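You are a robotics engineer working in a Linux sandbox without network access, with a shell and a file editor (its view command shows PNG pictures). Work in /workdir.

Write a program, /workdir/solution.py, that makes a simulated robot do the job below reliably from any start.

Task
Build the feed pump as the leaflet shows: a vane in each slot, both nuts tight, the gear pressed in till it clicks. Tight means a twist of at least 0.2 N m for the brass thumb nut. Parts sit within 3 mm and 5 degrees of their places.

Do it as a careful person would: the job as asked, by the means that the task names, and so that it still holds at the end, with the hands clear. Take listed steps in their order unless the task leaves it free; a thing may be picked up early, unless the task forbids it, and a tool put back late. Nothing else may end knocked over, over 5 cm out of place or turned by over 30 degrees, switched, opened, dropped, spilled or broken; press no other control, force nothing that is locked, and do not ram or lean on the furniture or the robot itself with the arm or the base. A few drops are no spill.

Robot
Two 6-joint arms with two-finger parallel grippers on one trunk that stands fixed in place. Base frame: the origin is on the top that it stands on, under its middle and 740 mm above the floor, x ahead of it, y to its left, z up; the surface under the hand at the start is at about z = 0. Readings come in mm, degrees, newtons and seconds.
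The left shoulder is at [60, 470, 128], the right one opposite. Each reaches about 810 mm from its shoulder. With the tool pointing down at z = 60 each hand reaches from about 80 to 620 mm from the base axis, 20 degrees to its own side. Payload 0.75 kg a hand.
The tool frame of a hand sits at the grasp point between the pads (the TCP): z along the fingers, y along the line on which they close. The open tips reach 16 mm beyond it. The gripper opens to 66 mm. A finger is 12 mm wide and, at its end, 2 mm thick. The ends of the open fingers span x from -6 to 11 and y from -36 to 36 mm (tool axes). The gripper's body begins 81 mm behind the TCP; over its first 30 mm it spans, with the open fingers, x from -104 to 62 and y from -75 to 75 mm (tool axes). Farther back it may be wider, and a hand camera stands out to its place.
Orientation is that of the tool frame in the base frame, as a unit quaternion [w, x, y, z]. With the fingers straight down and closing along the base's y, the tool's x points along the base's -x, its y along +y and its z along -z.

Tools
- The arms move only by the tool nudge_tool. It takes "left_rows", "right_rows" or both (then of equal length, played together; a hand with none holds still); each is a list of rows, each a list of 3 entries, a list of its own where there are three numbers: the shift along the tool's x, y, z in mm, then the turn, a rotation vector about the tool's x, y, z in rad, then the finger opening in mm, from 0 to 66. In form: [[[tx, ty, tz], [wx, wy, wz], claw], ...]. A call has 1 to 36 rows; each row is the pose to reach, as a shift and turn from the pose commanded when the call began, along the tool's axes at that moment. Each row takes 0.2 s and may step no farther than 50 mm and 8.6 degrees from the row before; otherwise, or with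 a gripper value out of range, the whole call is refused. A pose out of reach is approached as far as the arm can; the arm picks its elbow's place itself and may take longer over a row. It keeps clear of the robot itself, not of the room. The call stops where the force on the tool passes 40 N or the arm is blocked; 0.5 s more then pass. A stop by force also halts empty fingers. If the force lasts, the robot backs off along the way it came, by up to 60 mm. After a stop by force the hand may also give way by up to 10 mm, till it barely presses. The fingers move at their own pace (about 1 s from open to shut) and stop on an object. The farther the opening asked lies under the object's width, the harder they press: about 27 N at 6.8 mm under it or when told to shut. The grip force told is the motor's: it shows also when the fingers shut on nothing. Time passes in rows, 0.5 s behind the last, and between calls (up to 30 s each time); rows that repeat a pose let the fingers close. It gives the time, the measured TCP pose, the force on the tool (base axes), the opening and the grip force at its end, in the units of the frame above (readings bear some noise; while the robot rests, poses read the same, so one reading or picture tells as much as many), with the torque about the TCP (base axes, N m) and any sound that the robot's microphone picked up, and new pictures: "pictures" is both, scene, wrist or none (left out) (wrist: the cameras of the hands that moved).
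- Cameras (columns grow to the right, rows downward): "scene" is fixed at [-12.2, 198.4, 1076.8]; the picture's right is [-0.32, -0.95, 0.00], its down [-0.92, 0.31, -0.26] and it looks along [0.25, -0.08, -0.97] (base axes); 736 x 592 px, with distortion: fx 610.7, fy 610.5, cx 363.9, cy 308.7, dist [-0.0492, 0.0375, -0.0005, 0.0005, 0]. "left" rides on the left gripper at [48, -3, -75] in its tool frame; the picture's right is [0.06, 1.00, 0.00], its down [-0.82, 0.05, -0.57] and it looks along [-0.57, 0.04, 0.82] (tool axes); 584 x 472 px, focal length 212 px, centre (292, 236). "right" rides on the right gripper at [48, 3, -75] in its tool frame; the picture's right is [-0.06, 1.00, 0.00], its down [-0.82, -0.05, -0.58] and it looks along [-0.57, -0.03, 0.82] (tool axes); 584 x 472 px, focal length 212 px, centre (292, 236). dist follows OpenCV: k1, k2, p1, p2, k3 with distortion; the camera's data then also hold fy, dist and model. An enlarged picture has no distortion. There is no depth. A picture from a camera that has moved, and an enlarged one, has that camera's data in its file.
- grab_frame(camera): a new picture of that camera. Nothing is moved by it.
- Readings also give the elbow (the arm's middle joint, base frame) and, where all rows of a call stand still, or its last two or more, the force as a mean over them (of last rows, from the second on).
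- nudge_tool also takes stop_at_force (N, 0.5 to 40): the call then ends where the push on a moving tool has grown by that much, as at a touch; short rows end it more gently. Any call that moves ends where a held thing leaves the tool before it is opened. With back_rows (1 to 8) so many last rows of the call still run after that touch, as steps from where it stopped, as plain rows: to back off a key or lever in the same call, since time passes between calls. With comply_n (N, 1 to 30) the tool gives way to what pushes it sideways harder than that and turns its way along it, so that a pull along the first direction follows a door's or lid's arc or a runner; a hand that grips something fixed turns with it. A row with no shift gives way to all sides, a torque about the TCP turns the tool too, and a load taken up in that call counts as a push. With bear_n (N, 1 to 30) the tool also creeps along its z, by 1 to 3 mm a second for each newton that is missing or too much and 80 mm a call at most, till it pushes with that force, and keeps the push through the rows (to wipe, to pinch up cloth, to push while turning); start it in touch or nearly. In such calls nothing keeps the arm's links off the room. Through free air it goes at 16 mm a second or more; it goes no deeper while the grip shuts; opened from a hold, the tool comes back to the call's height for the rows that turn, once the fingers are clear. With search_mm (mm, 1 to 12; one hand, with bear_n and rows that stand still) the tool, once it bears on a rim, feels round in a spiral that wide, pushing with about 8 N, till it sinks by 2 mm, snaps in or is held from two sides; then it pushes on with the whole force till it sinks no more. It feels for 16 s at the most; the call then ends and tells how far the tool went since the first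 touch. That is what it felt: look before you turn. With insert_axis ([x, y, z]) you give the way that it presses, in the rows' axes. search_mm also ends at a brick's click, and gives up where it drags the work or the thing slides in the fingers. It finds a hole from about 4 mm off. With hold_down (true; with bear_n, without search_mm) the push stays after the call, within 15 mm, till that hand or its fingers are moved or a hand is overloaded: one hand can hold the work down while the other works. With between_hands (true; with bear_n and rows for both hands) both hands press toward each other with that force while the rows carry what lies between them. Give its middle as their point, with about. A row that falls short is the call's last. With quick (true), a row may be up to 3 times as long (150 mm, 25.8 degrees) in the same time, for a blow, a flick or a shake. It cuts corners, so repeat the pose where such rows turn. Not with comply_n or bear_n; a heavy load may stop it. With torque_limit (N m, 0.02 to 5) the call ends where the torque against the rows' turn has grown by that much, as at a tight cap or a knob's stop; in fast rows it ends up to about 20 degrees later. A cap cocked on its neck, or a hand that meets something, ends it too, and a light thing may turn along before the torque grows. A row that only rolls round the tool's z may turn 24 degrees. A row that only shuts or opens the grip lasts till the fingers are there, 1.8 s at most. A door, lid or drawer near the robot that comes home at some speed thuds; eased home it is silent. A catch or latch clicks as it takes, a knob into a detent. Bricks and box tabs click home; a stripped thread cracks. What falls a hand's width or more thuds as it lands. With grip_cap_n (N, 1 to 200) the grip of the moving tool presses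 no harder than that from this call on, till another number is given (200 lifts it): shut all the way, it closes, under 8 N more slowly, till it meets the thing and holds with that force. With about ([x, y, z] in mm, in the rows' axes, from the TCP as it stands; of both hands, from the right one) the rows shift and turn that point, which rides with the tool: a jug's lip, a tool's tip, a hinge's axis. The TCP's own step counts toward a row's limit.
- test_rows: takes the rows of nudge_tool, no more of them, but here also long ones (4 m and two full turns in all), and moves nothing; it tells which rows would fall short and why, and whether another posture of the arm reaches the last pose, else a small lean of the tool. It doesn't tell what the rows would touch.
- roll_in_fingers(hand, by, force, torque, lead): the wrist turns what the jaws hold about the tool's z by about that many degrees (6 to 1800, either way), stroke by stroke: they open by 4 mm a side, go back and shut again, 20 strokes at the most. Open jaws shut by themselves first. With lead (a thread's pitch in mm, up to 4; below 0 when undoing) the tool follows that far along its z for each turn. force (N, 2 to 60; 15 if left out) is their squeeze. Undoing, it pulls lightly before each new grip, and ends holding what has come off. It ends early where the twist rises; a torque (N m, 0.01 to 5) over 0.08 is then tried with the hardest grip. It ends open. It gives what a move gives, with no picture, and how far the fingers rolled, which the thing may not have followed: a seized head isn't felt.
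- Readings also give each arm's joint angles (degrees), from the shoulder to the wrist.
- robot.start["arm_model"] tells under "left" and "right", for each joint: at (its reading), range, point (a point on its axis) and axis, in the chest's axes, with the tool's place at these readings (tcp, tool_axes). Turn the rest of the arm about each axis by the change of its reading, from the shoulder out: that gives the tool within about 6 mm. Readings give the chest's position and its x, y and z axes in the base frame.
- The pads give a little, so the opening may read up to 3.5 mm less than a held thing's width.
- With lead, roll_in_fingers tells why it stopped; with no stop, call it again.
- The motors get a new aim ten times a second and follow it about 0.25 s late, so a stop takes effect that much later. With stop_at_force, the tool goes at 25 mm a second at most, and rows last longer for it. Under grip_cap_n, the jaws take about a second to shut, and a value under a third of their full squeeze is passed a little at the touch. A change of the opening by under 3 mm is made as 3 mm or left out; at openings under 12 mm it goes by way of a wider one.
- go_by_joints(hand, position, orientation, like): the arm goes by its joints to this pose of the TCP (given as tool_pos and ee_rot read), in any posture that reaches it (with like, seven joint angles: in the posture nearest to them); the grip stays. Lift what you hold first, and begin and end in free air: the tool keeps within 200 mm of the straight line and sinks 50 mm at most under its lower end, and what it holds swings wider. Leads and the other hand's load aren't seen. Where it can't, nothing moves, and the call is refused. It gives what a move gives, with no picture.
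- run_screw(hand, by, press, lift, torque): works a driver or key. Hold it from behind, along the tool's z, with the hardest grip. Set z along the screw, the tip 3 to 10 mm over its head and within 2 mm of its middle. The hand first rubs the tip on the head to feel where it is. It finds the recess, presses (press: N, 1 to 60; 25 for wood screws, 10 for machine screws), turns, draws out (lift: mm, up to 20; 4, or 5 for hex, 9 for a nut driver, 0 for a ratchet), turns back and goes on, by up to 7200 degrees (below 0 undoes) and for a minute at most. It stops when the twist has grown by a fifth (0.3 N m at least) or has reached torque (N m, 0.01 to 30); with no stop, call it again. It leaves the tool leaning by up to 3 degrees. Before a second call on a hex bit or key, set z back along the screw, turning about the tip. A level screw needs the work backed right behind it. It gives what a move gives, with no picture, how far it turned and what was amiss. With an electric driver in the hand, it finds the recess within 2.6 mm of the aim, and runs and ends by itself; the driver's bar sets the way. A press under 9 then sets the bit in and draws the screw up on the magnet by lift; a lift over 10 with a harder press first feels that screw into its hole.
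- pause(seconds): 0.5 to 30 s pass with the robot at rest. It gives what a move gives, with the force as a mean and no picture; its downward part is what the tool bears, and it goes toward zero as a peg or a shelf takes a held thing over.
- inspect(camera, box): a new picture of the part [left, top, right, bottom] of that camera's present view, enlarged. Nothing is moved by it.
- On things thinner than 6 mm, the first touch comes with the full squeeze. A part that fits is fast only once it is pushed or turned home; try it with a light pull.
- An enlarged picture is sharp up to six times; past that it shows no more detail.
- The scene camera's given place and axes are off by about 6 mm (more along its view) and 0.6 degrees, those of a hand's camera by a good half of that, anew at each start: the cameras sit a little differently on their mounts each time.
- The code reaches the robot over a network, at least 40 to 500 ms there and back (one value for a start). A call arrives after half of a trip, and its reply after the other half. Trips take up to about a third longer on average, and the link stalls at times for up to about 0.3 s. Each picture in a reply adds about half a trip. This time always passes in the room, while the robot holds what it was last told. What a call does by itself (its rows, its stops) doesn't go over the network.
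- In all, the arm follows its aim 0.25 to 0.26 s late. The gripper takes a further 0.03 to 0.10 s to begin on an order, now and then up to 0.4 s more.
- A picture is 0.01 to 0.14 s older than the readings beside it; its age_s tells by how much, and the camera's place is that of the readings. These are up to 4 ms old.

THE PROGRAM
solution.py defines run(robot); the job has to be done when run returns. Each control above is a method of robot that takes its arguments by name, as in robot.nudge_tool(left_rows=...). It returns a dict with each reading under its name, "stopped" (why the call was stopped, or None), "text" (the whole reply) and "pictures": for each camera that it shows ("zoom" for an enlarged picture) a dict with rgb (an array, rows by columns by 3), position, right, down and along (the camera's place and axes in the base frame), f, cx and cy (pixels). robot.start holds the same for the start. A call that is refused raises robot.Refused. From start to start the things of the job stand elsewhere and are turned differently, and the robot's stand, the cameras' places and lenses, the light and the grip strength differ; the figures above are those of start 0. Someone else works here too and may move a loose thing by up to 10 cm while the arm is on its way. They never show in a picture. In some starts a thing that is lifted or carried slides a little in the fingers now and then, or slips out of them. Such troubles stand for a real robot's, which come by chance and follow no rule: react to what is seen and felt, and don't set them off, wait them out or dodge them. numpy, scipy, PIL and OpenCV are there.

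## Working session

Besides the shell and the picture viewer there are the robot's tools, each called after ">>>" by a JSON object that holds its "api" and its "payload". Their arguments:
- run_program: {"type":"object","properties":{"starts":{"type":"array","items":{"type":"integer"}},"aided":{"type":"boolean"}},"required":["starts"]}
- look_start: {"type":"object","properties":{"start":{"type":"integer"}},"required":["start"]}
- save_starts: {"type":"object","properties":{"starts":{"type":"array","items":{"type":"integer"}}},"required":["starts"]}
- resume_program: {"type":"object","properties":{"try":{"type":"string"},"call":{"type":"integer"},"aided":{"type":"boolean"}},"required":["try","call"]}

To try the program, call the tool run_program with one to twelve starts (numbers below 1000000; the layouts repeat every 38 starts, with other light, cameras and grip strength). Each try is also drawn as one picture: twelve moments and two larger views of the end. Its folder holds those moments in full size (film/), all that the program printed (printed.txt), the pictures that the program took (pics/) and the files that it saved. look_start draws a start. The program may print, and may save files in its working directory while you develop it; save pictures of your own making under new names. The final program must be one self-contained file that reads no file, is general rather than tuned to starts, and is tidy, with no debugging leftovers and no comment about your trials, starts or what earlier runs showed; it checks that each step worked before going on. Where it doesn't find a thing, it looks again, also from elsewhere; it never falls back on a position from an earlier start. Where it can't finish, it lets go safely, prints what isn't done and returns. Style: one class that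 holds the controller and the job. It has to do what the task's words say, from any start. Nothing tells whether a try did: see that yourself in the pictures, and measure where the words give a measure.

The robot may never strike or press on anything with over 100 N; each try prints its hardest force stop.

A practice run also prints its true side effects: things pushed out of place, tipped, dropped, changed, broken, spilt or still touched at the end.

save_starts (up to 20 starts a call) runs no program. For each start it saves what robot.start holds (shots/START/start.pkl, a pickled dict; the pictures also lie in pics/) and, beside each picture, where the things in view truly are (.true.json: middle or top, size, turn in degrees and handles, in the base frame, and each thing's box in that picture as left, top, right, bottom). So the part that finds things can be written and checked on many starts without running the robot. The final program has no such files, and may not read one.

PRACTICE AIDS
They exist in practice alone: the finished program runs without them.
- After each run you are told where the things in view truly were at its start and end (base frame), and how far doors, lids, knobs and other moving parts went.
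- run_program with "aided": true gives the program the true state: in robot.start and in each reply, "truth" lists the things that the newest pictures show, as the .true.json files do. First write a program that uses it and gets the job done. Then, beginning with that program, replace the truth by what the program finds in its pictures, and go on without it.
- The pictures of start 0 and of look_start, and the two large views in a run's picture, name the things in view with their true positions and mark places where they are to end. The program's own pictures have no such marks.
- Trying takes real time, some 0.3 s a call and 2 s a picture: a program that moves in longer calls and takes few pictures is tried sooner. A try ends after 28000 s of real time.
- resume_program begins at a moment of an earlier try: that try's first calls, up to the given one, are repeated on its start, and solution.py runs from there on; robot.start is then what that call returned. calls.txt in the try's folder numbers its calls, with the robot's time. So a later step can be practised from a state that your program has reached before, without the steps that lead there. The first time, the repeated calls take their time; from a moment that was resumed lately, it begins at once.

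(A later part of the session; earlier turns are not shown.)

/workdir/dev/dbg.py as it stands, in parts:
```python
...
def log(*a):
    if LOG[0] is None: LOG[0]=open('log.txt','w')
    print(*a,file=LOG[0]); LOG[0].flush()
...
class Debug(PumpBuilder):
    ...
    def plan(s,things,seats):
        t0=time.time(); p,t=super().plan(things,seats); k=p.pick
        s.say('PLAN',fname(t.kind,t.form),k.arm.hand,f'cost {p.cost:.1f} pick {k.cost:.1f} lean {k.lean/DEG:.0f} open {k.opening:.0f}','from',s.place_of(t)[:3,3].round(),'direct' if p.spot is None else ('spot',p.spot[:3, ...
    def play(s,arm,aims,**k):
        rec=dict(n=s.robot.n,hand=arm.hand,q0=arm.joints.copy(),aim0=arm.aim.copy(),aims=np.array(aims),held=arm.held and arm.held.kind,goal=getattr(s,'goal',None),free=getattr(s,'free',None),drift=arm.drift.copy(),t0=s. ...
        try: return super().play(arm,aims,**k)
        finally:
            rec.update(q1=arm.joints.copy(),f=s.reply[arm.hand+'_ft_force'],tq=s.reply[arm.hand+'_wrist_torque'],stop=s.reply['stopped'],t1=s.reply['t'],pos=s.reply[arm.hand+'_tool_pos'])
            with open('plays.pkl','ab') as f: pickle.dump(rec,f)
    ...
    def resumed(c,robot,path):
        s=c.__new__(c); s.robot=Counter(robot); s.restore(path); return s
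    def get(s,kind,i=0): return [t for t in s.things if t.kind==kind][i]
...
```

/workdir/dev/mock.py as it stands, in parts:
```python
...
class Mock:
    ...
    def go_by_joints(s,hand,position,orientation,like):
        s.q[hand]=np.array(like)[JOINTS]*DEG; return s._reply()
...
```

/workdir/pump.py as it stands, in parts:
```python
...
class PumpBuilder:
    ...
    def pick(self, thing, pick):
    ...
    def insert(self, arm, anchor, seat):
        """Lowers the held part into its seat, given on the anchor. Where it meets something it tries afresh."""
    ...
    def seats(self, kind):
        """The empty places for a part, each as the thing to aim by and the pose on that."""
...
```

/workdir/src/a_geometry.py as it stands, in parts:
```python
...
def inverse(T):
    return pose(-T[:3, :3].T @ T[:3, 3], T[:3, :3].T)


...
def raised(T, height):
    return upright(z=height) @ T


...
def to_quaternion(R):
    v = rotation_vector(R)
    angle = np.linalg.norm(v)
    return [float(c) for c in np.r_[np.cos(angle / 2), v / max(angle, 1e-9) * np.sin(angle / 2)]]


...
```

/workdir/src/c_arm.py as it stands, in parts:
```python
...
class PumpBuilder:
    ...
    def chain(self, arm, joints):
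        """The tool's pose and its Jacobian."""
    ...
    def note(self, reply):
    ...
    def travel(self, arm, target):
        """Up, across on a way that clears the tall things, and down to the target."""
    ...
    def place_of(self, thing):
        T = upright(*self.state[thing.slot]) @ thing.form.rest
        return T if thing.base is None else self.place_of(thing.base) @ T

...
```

```bash
cd /workdir && cat > dev/plays.py <<'E'
import pickle,numpy as np,sys,glob
DEG=np.pi/180
np.set_printoptions(suppress=True,linewidth=220,precision=2)
def load(d):
    out=[]
    with open(d+'/plays.pkl','rb') as f:
        while True:
            try: out.append(pickle.load(f))
            except EOFError: return out
if __name__=='__main__':
    R=load(sys.argv[1]); a,b=int(sys.argv[2]),int(sys.argv[3])
    for r in R:
        if a<=r['n']<=b and r['goal'] is not None:
            f=lambda v:' '.join(f'{x/DEG:6.2f}' for x in v)
            print(r['n'],r['hand'][0],(r['held'] or '-')[:3],len(r['aims']),'want',f(r['goal']-r['q0']),'| err',f(r['q1']-r['goal']),'| lead-q1',f(r['aims'][-2]-r['q1']),r['f'])
E
python dev/plays.py runs/029_start48 85 150
```

```text
88 l - 27 want -101.24 -67.41  59.26   0.11   9.23   8.07 | err   0.12  -0.06  -0.09   0.02  -0.23   0.10 | lead-q1  -0.22  -1.74   0.28   0.06   0.16  -0.11 [2.0, 0.7, 2.8]
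89 r - 19 want  72.36  33.65 -35.24   0.09  -5.75  -0.31 | err  -0.07   0.08   0.12   0.10  -0.14   0.19 | lead-q1   0.15  -0.10  -0.86  -0.07  -0.06  -0.16 [-0.8, -1.1, -2.1]
91 r - 19 want -72.50 -33.39  35.28  -0.10   5.58   0.09 | err   0.13   0.02  -0.30  -0.19  -0.06   0.14 | lead-q1  -0.20  -1.33   0.15   0.18   0.22  -0.15 [1.5, 0.7, 1.3]
92 l - 24 want 113.38  33.75 -36.15  -0.09  -5.28   0.70 | err   0.11  -0.43   0.39  -0.07  -0.22   0.20 | lead-q1  -0.08  -0.10  -0.80   0.12  -0.08  -0.24 [0.3, -2.0, 1.4]
94 l - 12 want   2.09 -25.39  29.21   0.08  10.26   0.09 | err  -0.41  -0.13  -0.31   0.13   0.25  -0.43 | lead-q1   0.41  -1.59   0.39   0.01  -0.16   0.29 [-0.2, -0.6, 1.5]
96 l - 25 want -115.11  -7.74   6.77  -0.13  -4.82  -0.54 | err   0.21  -0.07  -0.21  -0.05   0.10  -0.13 | lead-q1  -0.25  -1.51   0.41   0.09  -0.46   0.08 [1.4, 0.8, 1.7]
97 r - 18 want  69.24   7.30  -5.89   0.07   4.93  -0.65 | err   0.09  -0.14   0.33   0.04   0.05   0.14 | lead-q1  -0.03   0.31  -0.89   0.04   0.13  -0.28 [-0.5, -0.9, -1.7]
99 r - 13 want -24.77  26.42 -30.13   0.06 -10.18   0.14 | err   0.14   0.23  -0.20   0.10   0.16   0.14 | lead-q1  -0.29  -0.24  -0.60  -0.00  -0.31  -0.17 [-0.1, 0.2, -0.6]
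101 r - 16 want -44.79 -33.76  36.02  -0.09   5.16   0.14 | err  -0.25  -0.10  -0.15  -0.09  -0.03  -0.43 | lead-q1   0.05  -1.25   0.07   0.10   0.14   0.27 [2.6, 0.8, 3.2]
102 l - 20 want  83.24  33.53 -35.52  -0.05  -5.66   0.80 | err  -0.13  -0.10   0.32  -0.01  -0.21  -0.00 | lead-q1   0.20  -0.21  -0.69   0.06  -0.14   0.09 [0.6, 0.4, -0.4]
105 l - 13 want   4.53   0.19  37.34   0.04 -29.72 -14.22 | err  -0.32  -0.32  -0.04   0.14   0.02  -0.31 | lead-q1   0.34   0.10   0.14  -0.07  -0.30   0.32 [0.1, 0.2, -1.5]
107 l - 9 want   0.25   4.55   4.65  -0.03  -9.11   0.02 | err   0.12  -0.20  -0.00   0.01   0.00   0.12 | lead-q1   0.10   0.09   0.12  -0.08  -0.29   0.06 [-0.2, 0.1, -0.1]
109 l - 4 want  -0.17   0.18   0.00   0.00   0.00   0.00 | err   0.16  -0.09   0.11   0.00  -0.09   0.18 | lead-q1  -0.16   0.05  -0.27   0.01  -0.02  -0.11 [0.1, 0.2, -0.5]
110 l - 4 want  -0.17   0.00   0.00   0.00   0.00  -0.22 | err   0.15   0.01  -0.04   0.02   0.20   0.20 | lead-q1  -0.20  -0.99  -0.16  -0.01  -0.28  -0.27 [0.2, 0.1, -0.2]
111 l - 4 want  -0.16   0.00   0.00   0.00  -0.18  -0.22 | err   0.01  -0.07   0.06  -0.06   0.07   0.21 | lead-q1  -0.11  -0.91  -0.24   0.06  -0.40  -0.35 [0.4, 0.2, 0.3]
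112 l - 7 want   0.01   2.43   1.17   0.03  -3.52  -0.18 | err   0.17   0.02   0.08  -0.00  -0.27   0.09 | lead-q1  -0.11  -0.00  -0.01   0.12  -0.08  -0.31 [0.1, 0.2, -0.6]
113 l - 4 want  -0.16   0.00  -0.11   0.00   0.31  -0.09 | err  -0.01  -0.02   0.09   0.02  -0.11  -0.01 | lead-q1  -0.10  -0.94  -0.58   0.00   0.12  -0.21 [-0.2, 0.7, -1.0]
115 l lin 7 want   0.00  -2.13  -1.30   0.00   3.44  -0.00 | err   0.00   0.82   0.41  -0.04  -0.14   0.00 | lead-q1  -0.02  -2.76  -0.90   0.07   0.15  -0.15 [0.4, -1.1, -4.9]
116 l lin 16 want  22.68  28.76 -70.47   0.06  40.80  14.87 | err  -0.02   1.13  -1.12  -0.10   0.71  -0.10 | lead-q1   0.09  -1.57   0.39   0.15  -0.61   0.04 [1.4, -5.8, -2.1]
118 l lin 12 want  -9.29   0.25   3.64   0.08  -4.55  -9.29 | err   0.10   0.15   0.71   0.03  -0.67  -0.05 | lead-q1  -0.21  -0.83  -1.20   0.09   0.16  -0.13 [0.1, -1.6, -4.2]
121 l lin 4 want  -0.08   0.02   0.58   0.02  -0.46   0.14 | err   0.02   0.02   0.26  -0.11  -0.07   0.06 | lead-q1  -0.16  -0.76  -0.39   0.26  -0.20  -0.06 [-1.9, 5.3, -6.2]
123 l lin 4 want   0.00   0.09  -0.27   0.00   0.00   0.00 | err   0.10  -0.03  -0.01  -0.04  -0.05   0.10 | lead-q1  -0.15  -0.71  -0.82   0.14  -0.02  -0.20 [0.6, -3.7, -4.0]
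124 l lin 4 want  -0.07   0.00   0.07   0.00   0.00  -0.14 | err   0.06  -0.01   0.42   0.01  -0.28   0.14 | lead-q1  -0.20  -1.95  -0.65   0.10   0.21  -0.32 [-0.7, 1.9, -4.9]
125 l lin 4 want  -0.06  -0.17  -0.09   0.00   0.00  -0.14 | err  -0.01   0.16  -0.33   0.09   0.10   0.10 | lead-q1  -0.13  -3.33  -0.50   0.01  -0.16  -0.29 [-1.6, 5.6, -5.8]
126 l lin 4 want   0.00  -0.10   0.22   0.00   0.00  -0.16 | err  -0.06   0.10  -0.26   0.14  -0.05  -0.14 | lead-q1  -0.00  -3.27   0.04  -0.04  -0.02  -0.05 [1.3, -4.6, 2.6]
127 l lin 4 want   0.00  -0.13   0.33   0.00   0.00   0.09 | err   0.04   0.07   0.54  -0.01  -0.59  -0.06 | lead-q1  -0.10  -3.24  -0.76   0.11   0.52   0.04 [1.5, -4.3, -3.7]
128 l lin 4 want   0.00  -0.44   0.16  -0.15   0.00   0.15 | err  -0.01  -0.07   1.25   0.03  -0.99  -0.20 | lead-q1  -0.05  -3.10  -1.47  -0.02   0.92   0.18 [1.5, -5.2, -3.7]
129 l lin 4 want   0.00   0.38   0.00   0.00   0.00   0.00 | err  -0.01  -0.39   0.68   0.03  -0.66  -0.00 | lead-q1  -0.05  -0.36  -1.20   0.08   0.59  -0.10 [-0.5, 1.7, -7.6]
130 l lin 6 want  -0.01   0.44   0.91   0.01  -1.19   0.18 | err   0.04  -0.17   0.35   0.02  -0.24  -0.16 | lead-q1  -0.10  -0.58  -0.57   0.08  -0.01   0.09 [-0.9, 2.6, -6.4]
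131 l lin 6 want  -0.04   0.28   1.33  -0.02  -1.57   0.16 | err   0.03   0.19  -0.11   0.11  -0.13   0.12 | lead-q1  -0.15  -0.94  -0.11  -0.05  -0.12  -0.14 [2.5, -5.4, -4.1]
132 l lin 5 want  -0.03   0.02   1.63  -0.11  -1.60  -0.12 | err  -0.01  -0.02   0.37   0.03  -0.28   0.11 | lead-q1  -0.14  -0.73  -0.59  -0.02   0.03  -0.30 [-2.4, 4.4, -5.4]
133 l lin 6 want   0.01   0.36   1.19  -0.03  -1.63  -0.11 | err   0.01  -0.74   0.06   0.04   0.13  -0.11 | lead-q1  -0.05  -0.00  -0.28   0.01  -0.38  -0.08 [1.6, -3.4, 6.0]
134 l lin 5 want  -0.00  -0.22  -1.12  -0.00   1.34   0.00 | err  -0.03   0.17   0.21   0.01  -0.35  -0.07 | lead-q1  -0.02  -3.34  -1.04   0.09   0.46  -0.02 [1.5, -4.8, -3.4]
135 l lin 9 want   0.03   0.41  -9.75  -0.04   9.90   0.18 | err  -0.03  -0.18   0.33  -0.03  -0.10  -0.17 | lead-q1  -0.01  -0.56  -1.16   0.11   0.21   0.14 [-1.5, 3.8, -5.8]
138 l lin 4 want  -0.09  -0.37   1.26   0.26  -1.29  -0.14 | err  -0.05   0.39  -0.05  -0.01  -0.10   0.16 | lead-q1  -0.08  -3.50  -0.29   0.21  -0.11  -0.29 [-0.9, 2.5, -5.7]
140 l lin 4 want   0.06  -1.13   1.63   0.00  -1.26  -0.15 | err  -0.05   0.50   0.11   0.06  -0.25  -0.19 | lead-q1   0.12  -3.75  -0.43   0.05   0.07   0.01 [2.0, -3.5, -4.3]
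141 l lin 5 want   0.00  -0.66   0.17   0.00   0.00   0.21 | err   0.02   0.45   0.08   0.00  -0.01  -0.20 | lead-q1  -0.05  -3.69  -0.40   0.11   0.01   0.18 [0.6, -1.2, -4.5]
142 l lin 5 want   0.00  -0.46  -0.07   0.00   0.00   0.17 | err  -0.00   0.30   0.16   0.07  -0.19  -0.17 | lead-q1  -0.02  -3.54  -1.09   0.04   0.19   0.15 [2.2, -4.4, -4.5]
143 l lin 4 want   0.00  -0.41   0.06   0.00   0.00   0.11 | err   0.02   0.35   0.31   0.00  -0.27  -0.10 | lead-q1  -0.04  -3.59  -0.63   0.11   0.27   0.08 [2.0, -5.9, -3.0]
144 l lin 5 want   0.00  -0.51   0.00  -0.09   0.00   0.16 | err   0.01   0.18   0.75   0.07  -0.62  -0.15 | lead-q1  -0.04  -3.42  -1.37  -0.04   0.62   0.13 [3.4, -8.9, -4.3]
145 l lin 5 want   0.00   0.00  -1.10  -0.09   0.93   0.16 | err   0.00  -0.01   1.06   0.09  -0.88  -0.16 | lead-q1  -0.03  -2.02  -1.98  -0.07   1.06   0.14 [-0.2, -1.9, -5.2]
146 l lin 5 want   0.00   0.43   0.00   0.00   0.00   0.00 | err  -0.03   0.09  -0.14   0.18  -0.05  -0.02 | lead-q1   0.00  -0.90  -0.49  -0.06   0.05  -0.09 [0.1, -2.3, -4.4]
147 l lin 5 want   0.03   0.08   1.53  -0.27  -1.56   0.16 | err   0.02   0.33  -0.46   0.13   0.21  -0.14 | lead-q1   0.05  -1.14   0.14  -0.11  -0.39   0.12 [-3.2, 4.2, -6.1]
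148 l lin 6 want  -0.02  -0.23   2.19  -0.13  -2.04   0.13 | err  -0.02   0.22  -0.10   0.05   0.13  -0.14 | lead-q1  -0.02  -3.46  -0.22  -0.01  -0.31   0.10 [-1.0, 1.3, -5.5]
149 l lin 5 want   0.02  -0.04   1.66  -0.05  -1.88   0.13 | err   0.00   0.04  -0.07   0.18  -0.12  -0.13 | lead-q1   0.06  -3.28  -0.25  -0.15  -0.06   0.10 [-0.2, -1.0, -4.6]
150 l lin 6 want  -0.00   0.28   1.68  -0.18  -1.81   0.12 | err  -0.01  -0.27  -0.38   0.15   0.41  -0.12 | lead-q1  -0.03  -0.54   0.06  -0.12  -0.59   0.10 [0.6, -0.6, -4.1]
```

View /workdir/runs/029_start48/film.png

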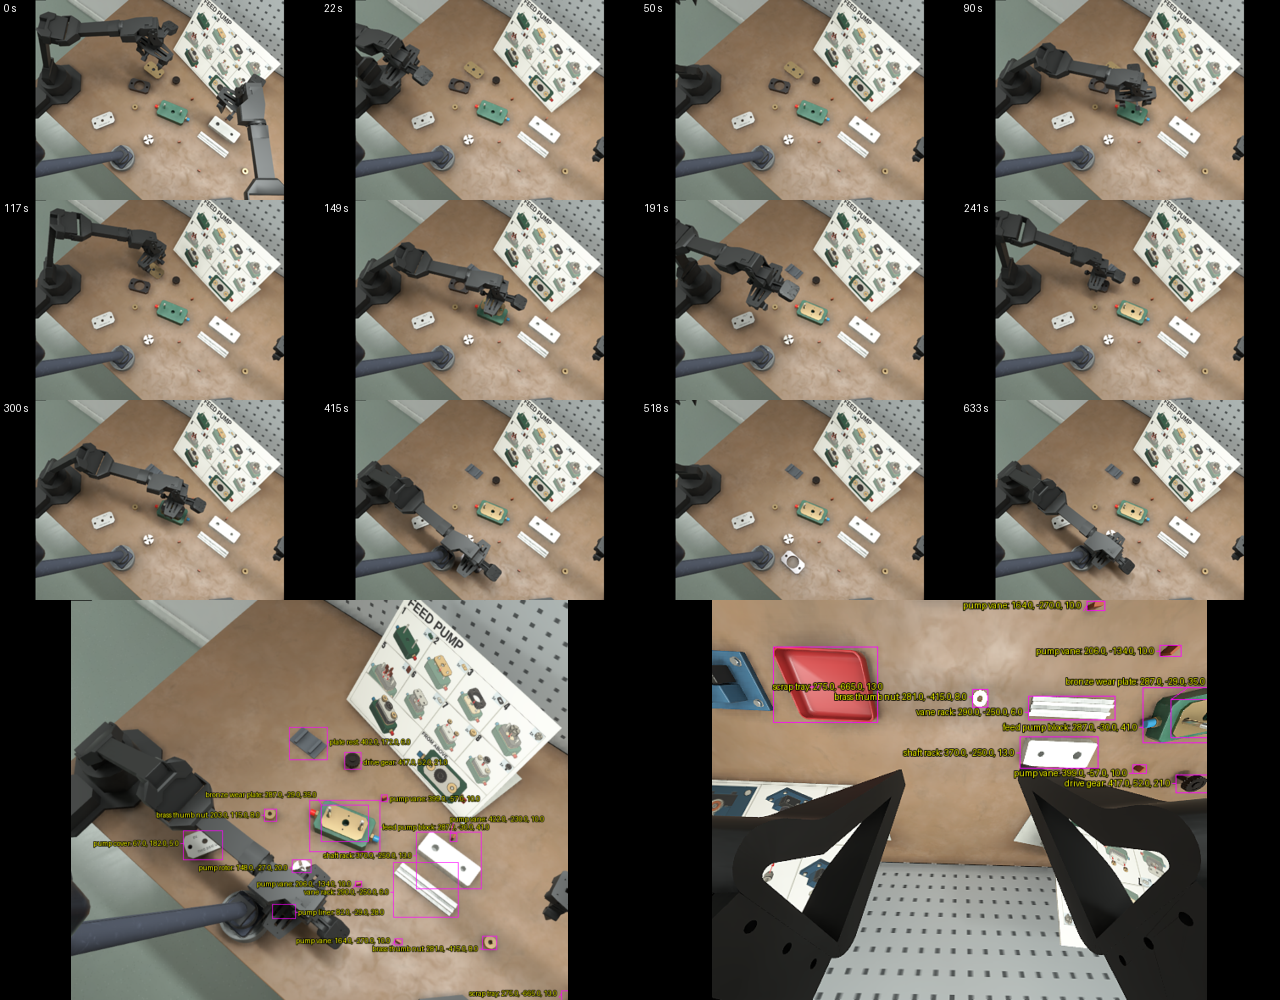

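```bash
cd /workdir && grep CHECKPOINT runs/029_start48/log.txt; python - <<'E'
import sys; sys.path.insert(0,'dev'); from plays import *
for d in ('48','39','59','72'):
    R=load('runs/029_start'+d); print(d,[ (r['n'],r['hand'][0],r['held'],(r['q1']/DEG).round().tolist()) for r in R if r['held']][5::14][:5])
import json,glob
o=[]
for n in range(38):
    for f in glob.glob(f'shots/{n}/pics/*.true.json'):
        b=[t for t in json.load(open(f))['things'] if t['name']=='feed pump block']
        if b: x,y=b[0]['centre'][:2]; o.append((n,round(np.hypot(x-60,y-470)),round(np.hypot(x-60,y+470)))); break
print(o)
E
cat > solution.py <<'E'
import sys; sys.path.insert(0,'/workdir/dev')
from dbg import *
def run(robot):
    b=Debug.resumed(robot,'/workdir/runs/029_start48/cp_02.pkl')
    try:
        th=b.get('liner'); plan,_=b.plan([th],b.seats('liner')); arm=plan.pick.arm
        b.pick(th,plan.pick)
        b.travel(arm,b.place_of(b.block)@raised(plan.seat,75)@inverse(arm.grip))
        f=lambda v:' '.join(f'{x/DEG:6.2f}' for x in v)
        log('q',f(arm.joints))
        def rows(aim): b.play(arm,[aim])
        def gbj(aim):
            T=b.chain(arm,aim)[0]; b.note(b.robot.go_by_joints(hand=arm.hand,position=T[:3,3].tolist(),orientation=to_quaternion(T[:3,:3]),like=np.insert(aim/DEG,2,0).tolist())); arm.aim=aim
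        base=arm.aim.copy(); q0=arm.joints.copy()
        for name,go in (('rows',rows),('gbj',gbj)):
            go(base)
            for j,seq in ((1,[-1,-1.5,-1.8,-2.1,-2.4,-1,0,.5,.8,1.1,1.4,0]),(2,[-.3,-.6,-.9,-1.2,0,.3,.6,.9,0])):
                for s in seq:
                    t=b.reply['t']; go(base+np.eye(6)[j]*s*DEG); log(name,j,f'{s:5.1f}',f(arm.joints-q0),b.reply['left_tool_pos'],b.reply['left_ft_force'],round(b.reply['t']-t,1))
    except Exception: log(traceback.format_exc()); raise
E
```

```text
[47 t72 r57] CHECKPOINT 01
[88 t165 r120] CHECKPOINT 02
48 [(72, 'l', 'plate', [66.0, 45.0, 45.0, -1.0, 89.0, -7.0]), (121, 'l', 'liner', [66.0, 45.0, 42.0, -1.0, 92.0, -7.0]), (138, 'l', 'liner', [66.0, 45.0, 42.0, -0.0, 92.0, -7.0]), (155, 'l', 'liner', [66.0, 45.0, 43.0, -0.0, 91.0, -8.0]), (172, 'l', 'liner', [66.0, 45.0, 42.0, -0.0, 92.0, -7.0])]
39 [(74, 'l', 'plate', [59.0, 20.0, 89.0, -0.0, 67.0, -29.0]), (108, 'l', 'liner', [59.0, 20.0, 89.0, -1.0, 67.0, -29.0]), (137, 'l', 'rotor', [58.0, 20.0, 93.0, -0.0, 63.0, 16.0])]
59 [(73, 'l', 'plate', [37.0, -18.0, 134.0, -5.0, 65.0, -92.0]), (102, 'l', 'liner', [34.0, -18.0, 133.0, -5.0, 68.0, 85.0]), (131, 'l', 'rotor', [36.0, -14.0, 136.0, -5.0, 61.0, 42.0])]
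72 [(72, 'l', 'plate', [46.0, 29.0, 73.0, -1.0, 77.0, -28.0]), (101, 'l', 'liner', [46.0, 30.0, 74.0, -2.0, 75.0, -28.0]), (131, 'l', 'rotor', [46.0, 29.0, 75.0, -2.0, 74.0, 17.0])]
[(0, 413, 696), (1, 441, 618), (2, 404, 617), (3, 372, 648), (4, 333, 778), (5, 383, 684), (6, 429, 627), (7, 442, 534), (8, 573, 499), (9, 200, 985), (10, 549, 495), (11, 505, 568), (12, 506, 551), (13, 272, 698), (14, 358, 671), (15, 350, 655), (16, 335, 708), (17, 453, 522), (18, 480, 551), (19, 510, 576), (20, 413, 567), (21, 228, 833), (22, 454, 671), (23, 472, 620), (24, 436, 662), (25, 241, 712), (26, 348, 632), (27, 439, 523), (28, 483, 627), (29, 469, 644), (30, 484, 573), (31, 208, 770), (32, 240, 703), (33, 538, 487), (34, 485, 690), (35, 396, 691), (36, 332, 609), (37, 439, 608)]
```

>>> {"api": "resume_program", "payload": {"try": "029_start48", "call": 88}}

```text
start 48: the program crashed; ended at 175 s after 3 calls; force stops 0; side effects: none; picture: runs/030_start48/film.png
truly, at the start (base frame, mm): feed pump block middle [287.0, -30.0, 41.0], turned 106.0 degrees; bronze wear plate middle [402.0, 172.0, 15.0], turned -91.0 degrees; pump liner middle [295.0, 170.0, 10.0], turned -67.0 degrees; pump rotor middle [126.0, -33.0, 20.0], turned 148.0 degrees; pump vane middle [422.0, -230.0, 10.0], turned 6.0 degrees; pump vane middle [399.0, -57.0, 10.0], turned 156.0 degrees; pump vane middle [206.0, -134.0, 10.0], turned 146.0 degrees; pump vane middle [164.0, -270.0, 10.0], turned -82.0 degrees; pump cover middle [67.0, 182.0, 5.0], turned -26.0 degrees; brass thumb nut middle [203.0, 115.0, 8.0], turned -18.0 degrees; brass thumb nut middle [281.0, -415.0, 8.0], turned -19.0 degrees; drive gear middle [417.0, 52.0, 21.0], turned 69.0 degrees; shaft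 rack middle [370.0, -250.0, 13.0], turned -90.0 degrees; vane rack middle [290.0, -250.0, 6.0], turned -90.0 degrees; plate rest middle [402.0, 172.0, 6.0], turned -91.0 degrees; leaflet middle [603.0, -48.0, 133.0], turned -103.0 degrees
truly, at the end (base frame, mm): feed pump block middle [287.0, -30.0, 41.0], turned 106.0 degrees; bronze wear plate middle [287.0, -29.0, 35.0], turned 105.0 degrees; pump liner middle [295.0, 170.0, 10.0], turned -67.0 degrees; pump rotor middle [126.0, -33.0, 20.0], turned 148.0 degrees; pump vane middle [422.0, -230.0, 10.0], turned 6.0 degrees; pump vane middle [399.0, -57.0, 10.0], turned 156.0 degrees; pump vane middle [206.0, -134.0, 10.0], turned 146.0 degrees; pump vane middle [164.0, -270.0, 10.0], turned -82.0 degrees; pump cover middle [67.0, 182.0, 5.0], turned -26.0 degrees; brass thumb nut middle [203.0, 115.0, 8.0], turned -18.0 degrees; brass thumb nut middle [281.0, -415.0, 8.0], turned -19.0 degrees; drive gear middle [417.0, 52.0, 21.0], turned 69.0 degrees; vane rack middle [290.0, -250.0, 6.0], turned -90.0 degrees; shaft rack middle [370.0, -250.0, 13.0], turned -90.0 degrees; scrap tray middle [275.0, -665.0, 13.0], turned -90.0 degrees; plate rest middle [402.0, 172.0, 6.0], turned -91.0 degrees
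Traceback (most recent call last):
  File "solution.py", line 7, in run
    b.pick(th,plan.pick)
    ~~~~~~^^^^^^^^^^^^^^
  File "/workdir/pump.py", line 1422, in pick
    self.confirm(arm, thing)
    ~~~~~~~~~~~~^^^^^^^^^^^^
  File "/workdir/pump.py", line 1390, in confirm
    raise Trouble(f'the {thing.kind} is not where it was')
RuntimeError: the liner is not where it was
```

```bash
cd /workdir && cat $(ls -d runs/030*)/log.txt | cut -c1-170 | tail -48
```

```text
[88 t165 r75] PLAN liner left cost 32.8 pick 32.8 lean 0 open 66 from [0. 0. 0.] direct 2.3s
[90 t174 r79] sight l liner False #56 score 0.36 seen 0.78 inn None at [0. 0. 0. 0.]
[91 t174 r80] sight l liner False #57 score 0.38 seen 0.78 inn None at [0. 0. 0. 0.]
Traceback (most recent call last):
  File "solution.py", line 7, in run
    b.pick(th,plan.pick)
    ~~~~~~^^^^^^^^^^^^^^
  File "/workdir/pump.py", line 1422, in pick
    self.confirm(arm, thing)
    ~~~~~~~~~~~~^^^^^^^^^^^^
  File "/workdir/pump.py", line 1390, in confirm
    raise Trouble(f'the {thing.kind} is not where it was')
RuntimeError: the liner is not where it was
```

```bash
cd /workdir && grep -n -E "liner|RESULT" runs/029_start48/log.txt | head -12 | cut -c1-200; grep RESULT runs/029_start*/log.txt; sed -i "s/th=b.get('liner'); /th=b.get('liner'); b.search(th); /" solution.py
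```

```text
12:[14 t22 r17]   ident cover -> cover #8 ['plate 0.55', 'plate 0.56', 'liner 0.53', 'cover 0.76', 'cover 0.66'] seen 1.00 [ 67. 181.  -3.]
28:[23 t35 r29] finds l #18 ['liner 0.71 a1.00', 'plate 0.66 a0.96']
29:[24 t35 r30]   ident liner -> cover #19 ['plate 0.55', 'plate 0.55', 'liner 0.61', 'cover 0.62', 'cover 0.62'] seen 0.74 [293. 167.   7.]
31:[25 t35 r31]   ident plate -> plate #20 ['plate 0.71', 'plate 0.60', 'liner 0.43', 'cover 0.61', 'cover 0.58'] seen 1.00 [400. 170.  15.]
59:[46 t72 r56] finds r #42 ['liner 0.46 a0.40']
60:[47 t72 r57]   ident liner -> None #43 ['plate 0.37', 'plate 0.39', 'liner 0.36', 'cover 0.33', 'cover 0.36'] seen 0.96 [ 517. -112.    8.]
61:[47 t72 r57] RESULT layout 10 err 3.5 7.3 MISS liner [295.0, 170.0, 10.0] 999
89:[88 t165 r120] STEP fit_part liner
99:[104 t220 r152] finds l #65 ['liner 0.71 a0.99']
100:[105 t220 r153]   ident liner -> liner #66 ['plate 0.53', 'plate 0.53', 'liner 0.63', 'cover 0.59', 'cover 0.59'] seen 0.84 [295. 169.  -2.]
101:[105 t220 r153]   enter liner True new [ 0.    0.   -2.11 -1.04 -0.96  0.01]
102:[105 t220 r153] PLAN liner left cost 2.9 pick 2.9 lean 0 open 66 from [294. 170.  -0.] direct 0.1s
runs/029_start39/log.txt:[50 t72 r60] RESULT layout 1 err 11.7 20.6 
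runs/029_start48/log.txt:[47 t72 r57] RESULT layout 10 err 3.5 7.3 MISS liner [295.0, 170.0, 10.0] 999
runs/029_start59/log.txt:[48 t64 r54] RESULT layout 21 err 9.6 12.3 
runs/029_start72/log.txt:[46 t85 r62] RESULT layout 34 err 5.4 7.3 
```

>>> {"api": "resume_program", "payload": {"try": "029_start48", "call": 88}}

```text
start 48: the program ran to its end; ended at 288 s after 73 calls; force stops 0; side effects: vp liner is still touched; picture: runs/031_start48/film.png
truly, at the start (base frame, mm): feed pump block middle [287.0, -30.0, 41.0], turned 106.0 degrees; bronze wear plate middle [402.0, 172.0, 15.0], turned -91.0 degrees; pump liner middle [295.0, 170.0, 10.0], turned -67.0 degrees; pump rotor middle [126.0, -33.0, 20.0], turned 148.0 degrees; pump vane middle [422.0, -230.0, 10.0], turned 6.0 degrees; pump vane middle [399.0, -57.0, 10.0], turned 156.0 degrees; pump vane middle [206.0, -134.0, 10.0], turned 146.0 degrees; pump vane middle [164.0, -270.0, 10.0], turned -82.0 degrees; pump cover middle [67.0, 182.0, 5.0], turned -26.0 degrees; brass thumb nut middle [203.0, 115.0, 8.0], turned -18.0 degrees; brass thumb nut middle [281.0, -415.0, 8.0], turned -19.0 degrees; drive gear middle [417.0, 52.0, 21.0], turned 69.0 degrees; shaft rack middle [370.0, -250.0, 13.0], turned -90.0 degrees; vane rack middle [290.0, -250.0, 6.0], turned -90.0 degrees; plate rest middle [402.0, 172.0, 6.0], turned -91.0 degrees; leaflet middle [603.0, -48.0, 133.0], turned -103.0 degrees
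truly, at the end (base frame, mm): feed pump block middle [287.0, -30.0, 41.0], turned 106.0 degrees; bronze wear plate middle [287.0, -29.0, 35.0], turned 105.0 degrees; pump liner middle [287.0, -29.0, 116.0], turned -74.0 degrees; pump rotor middle [126.0, -33.0, 20.0], turned 148.0 degrees; pump vane middle [422.0, -230.0, 10.0], turned 6.0 degrees; pump vane middle [399.0, -57.0, 10.0], turned 156.0 degrees; pump vane middle [206.0, -134.0, 10.0], turned 146.0 degrees; pump vane middle [164.0, -270.0, 10.0], turned -82.0 degrees; pump cover middle [67.0, 182.0, 5.0], turned -26.0 degrees; brass thumb nut middle [203.0, 115.0, 8.0], turned -18.0 degrees; brass thumb nut middle [281.0, -415.0, 8.0], turned -19.0 degrees; drive gear middle [417.0, 52.0, 21.0], turned 69.0 degrees; vane rack middle [290.0, -250.0, 6.0], turned -90.0 degrees; shaft rack middle [370.0, -250.0, 13.0], turned -90.0 degrees; plate rest middle [402.0, 172.0, 6.0], turned -91.0 degrees; leaflet middle [603.0, -48.0, 133.0], turned -103.0 degrees
```

```bash
cd /workdir && cat $(ls -d runs/031*)/log.txt | cut -c1-170 | tail -44
```

```text
[115 t238 r34] closed 55.8
q  66.00  46.92  35.03  -0.52  97.53  -7.29
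rows 1  -1.0   0.03   0.01   0.48  -0.06  -0.24   0.01 [288.5, -39.2, 129.2] [4.0, -7.8, -2.6] 1.0
rows 1  -1.5   0.02  -0.08   0.57   0.16  -0.26   0.02 [287.8, -39.3, 129.6] [1.8, -3.1, -6.1] 1.0
rows 1  -1.8   0.06  -0.11   0.50  -0.08  -0.11   0.03 [288.1, -38.8, 130.3] [0.7, -4.0, -5.3] 0.9
rows 1  -2.1   0.07  -1.03   1.19  -0.08  -0.89  -0.05 [288.3, -39.5, 135.7] [3.5, -9.5, -2.7] 1.0
rows 1  -2.4   0.09  -1.10   1.12  -0.10  -0.51  -0.04 [287.7, -38.5, 136.7] [-0.6, 0.8, -6.7] 1.1
rows 1  -1.0   0.07  -1.12   0.89  -0.05  -0.39  -0.05 [287.9, -38.7, 138.1] [-1.1, 3.6, -7.3] 1.0
rows 1   0.0   0.04  -1.10   1.67   0.20  -1.04  -0.05 [287.4, -39.0, 133.8] [2.6, -4.5, -2.5] 0.9
rows 1   0.5   0.05  -1.12   2.23   0.13  -1.46  -0.04 [287.5, -38.9, 131.1] [1.5, -4.3, -1.7] 1.0
rows 1   0.8   0.06  -1.13   2.50   0.12  -1.29  -0.04 [286.9, -37.7, 129.8] [-3.3, 6.5, -6.9] 1.0
rows 1   1.1   0.02  -1.10   2.57   0.15  -1.53  -0.06 [287.4, -38.1, 129.1] [-1.4, 4.1, -4.8] 1.0
rows 1   1.4   0.02  -1.06   2.50   0.13  -1.33  -0.06 [287.2, -37.6, 129.1] [-1.8, 4.4, -5.8] 0.9
rows 1   0.0  -0.01  -1.07   2.08   0.08  -0.93   0.00 [287.6, -37.3, 131.4] [-2.0, 5.9, -6.7] 1.0
rows 2  -0.3   0.03  -1.06   1.66   0.05  -1.09   0.02 [288.0, -39.0, 133.5] [1.3, -4.4, -3.1] 1.0
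rows 2  -0.6   0.03  -1.09   0.20   0.05  -0.16   0.02 [288.3, -39.6, 141.4] [-3.3, 7.8, -7.7] 1.0
rows 2  -0.9   0.03  -1.06   0.05  -0.05  -0.45   0.01 [289.2, -40.9, 141.9] [0.4, -1.0, -3.9] 0.9
rows 2  -1.2   0.03  -1.10  -0.34  -0.11  -0.15   0.00 [289.4, -40.7, 144.3] [-3.4, 6.2, -6.6] 1.0
rows 2   0.0   0.03  -1.06   0.50   0.00  -0.56   0.01 [288.7, -40.1, 139.5] [1.3, -3.1, -3.8] 1.0
rows 2   0.3   0.01  -1.00   1.47   0.02  -0.76   0.01 [288.0, -38.3, 133.8] [1.9, -5.2, -3.0] 1.0
rows 2   0.6   0.04  -1.00   1.97   0.01  -0.86   0.02 [287.4, -37.4, 131.3] [2.1, -4.7, -2.4] 1.0
rows 2   0.9   0.02  -1.01   2.45   0.04  -0.98   0.02 [287.1, -36.5, 128.9] [2.0, -3.6, -3.0] 0.9
rows 2   0.0   0.03  -1.02   2.36   0.04  -0.86   0.02 [286.9, -36.4, 129.4] [-0.6, 1.7, -5.2] 1.0
gbj 1  -1.0   0.00  -1.04   0.94   0.04  -0.37   0.00 [288.1, -38.4, 137.0] [-1.2, 2.9, -6.1] 1.0
gbj 1  -1.5   0.01  -1.06   0.53   0.03  -0.18   0.01 [288.2, -38.8, 139.3] [0.6, -0.4, -4.9] 1.0
gbj 1  -1.8  -0.00  -1.06   0.50   0.08  -0.24   0.00 [288.3, -39.1, 139.5] [3.8, -7.3, -3.3] 1.0
gbj 1  -2.1   0.02  -1.08   0.67   0.01  -0.52   0.01 [288.6, -39.6, 138.9] [3.7, -8.0, -3.3] 1.0
gbj 1  -2.4   0.03  -1.13   0.81  -0.01  -0.39   0.01 [288.2, -38.8, 138.6] [0.6, -0.3, -6.6] 1.0
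gbj 1  -1.0   0.01  -1.16   1.06   0.01  -0.84   0.01 [288.7, -39.6, 137.6] [3.0, -5.6, -2.9] 1.0
gbj 1   0.0   0.02  -1.18   1.14   0.01  -0.86   0.01 [288.5, -39.5, 137.4] [0.3, 1.2, -4.5] 1.0
gbj 1   0.5   0.02  -1.13   1.25   0.01  -0.96   0.01 [288.5, -39.5, 136.3] [1.8, -2.9, -2.9] 1.0
gbj 1   0.8   0.03  -1.00   1.39   0.12  -0.74   0.02 [287.6, -38.6, 134.3] [-2.6, 5.7, -6.2] 0.9
gbj 1   1.1   0.01  -0.82   1.33   0.12  -0.96   0.02 [288.2, -39.5, 132.9] [-2.2, 4.0, -4.7] 1.0
gbj 1   1.4   0.01  -0.36   1.41   0.13  -1.01   0.02 [288.1, -39.5, 128.0] [-0.1, -1.1, -2.5] 1.0
gbj 1   0.0   0.03  -0.36   0.83   0.04  -0.31   0.02 [287.9, -38.7, 131.0] [-2.2, 4.8, -6.2] 1.0
gbj 2  -0.3   0.02  -0.35   0.75   0.03  -0.52   0.02 [288.4, -39.5, 131.3] [0.9, -2.0, -4.0] 1.0
gbj 2  -0.6   0.04  -0.38   0.57   0.00  -0.43   0.02 [288.4, -39.7, 132.5] [-1.1, 3.4, -5.6] 1.0
gbj 2  -0.9   0.02  -0.40   0.19   0.02  -0.41   0.01 [288.9, -40.5, 134.7] [-1.1, 1.2, -4.7] 1.0
gbj 2  -1.2   0.03  -0.39  -0.29   0.03  -0.31   0.01 [289.2, -41.4, 137.1] [-0.5, 2.1, -6.5] 1.0
gbj 2   0.0   0.01  -0.38   0.84   0.02  -0.80   0.01 [288.8, -40.1, 131.1] [0.8, -2.0, -3.7] 1.0
gbj 2   0.3   0.02  -0.36   1.54   0.03  -1.00   0.02 [288.2, -39.0, 127.3] [4.0, -6.9, -3.3] 1.0
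gbj 2   0.6   0.04  -0.40   1.77   0.08  -0.56   0.03 [287.0, -37.1, 126.5] [-1.4, 5.4, -6.9] 1.0
gbj 2   0.9   0.01  -0.38   1.38   0.02  -0.37   0.01 [287.6, -37.3, 128.3] [1.9, -3.5, -3.0] 0.9
gbj 2   0.0   0.03  -0.39   1.36   0.04  -0.56   0.02 [287.6, -38.1, 128.5] [-2.6, 4.9, -6.7] 1.0
```

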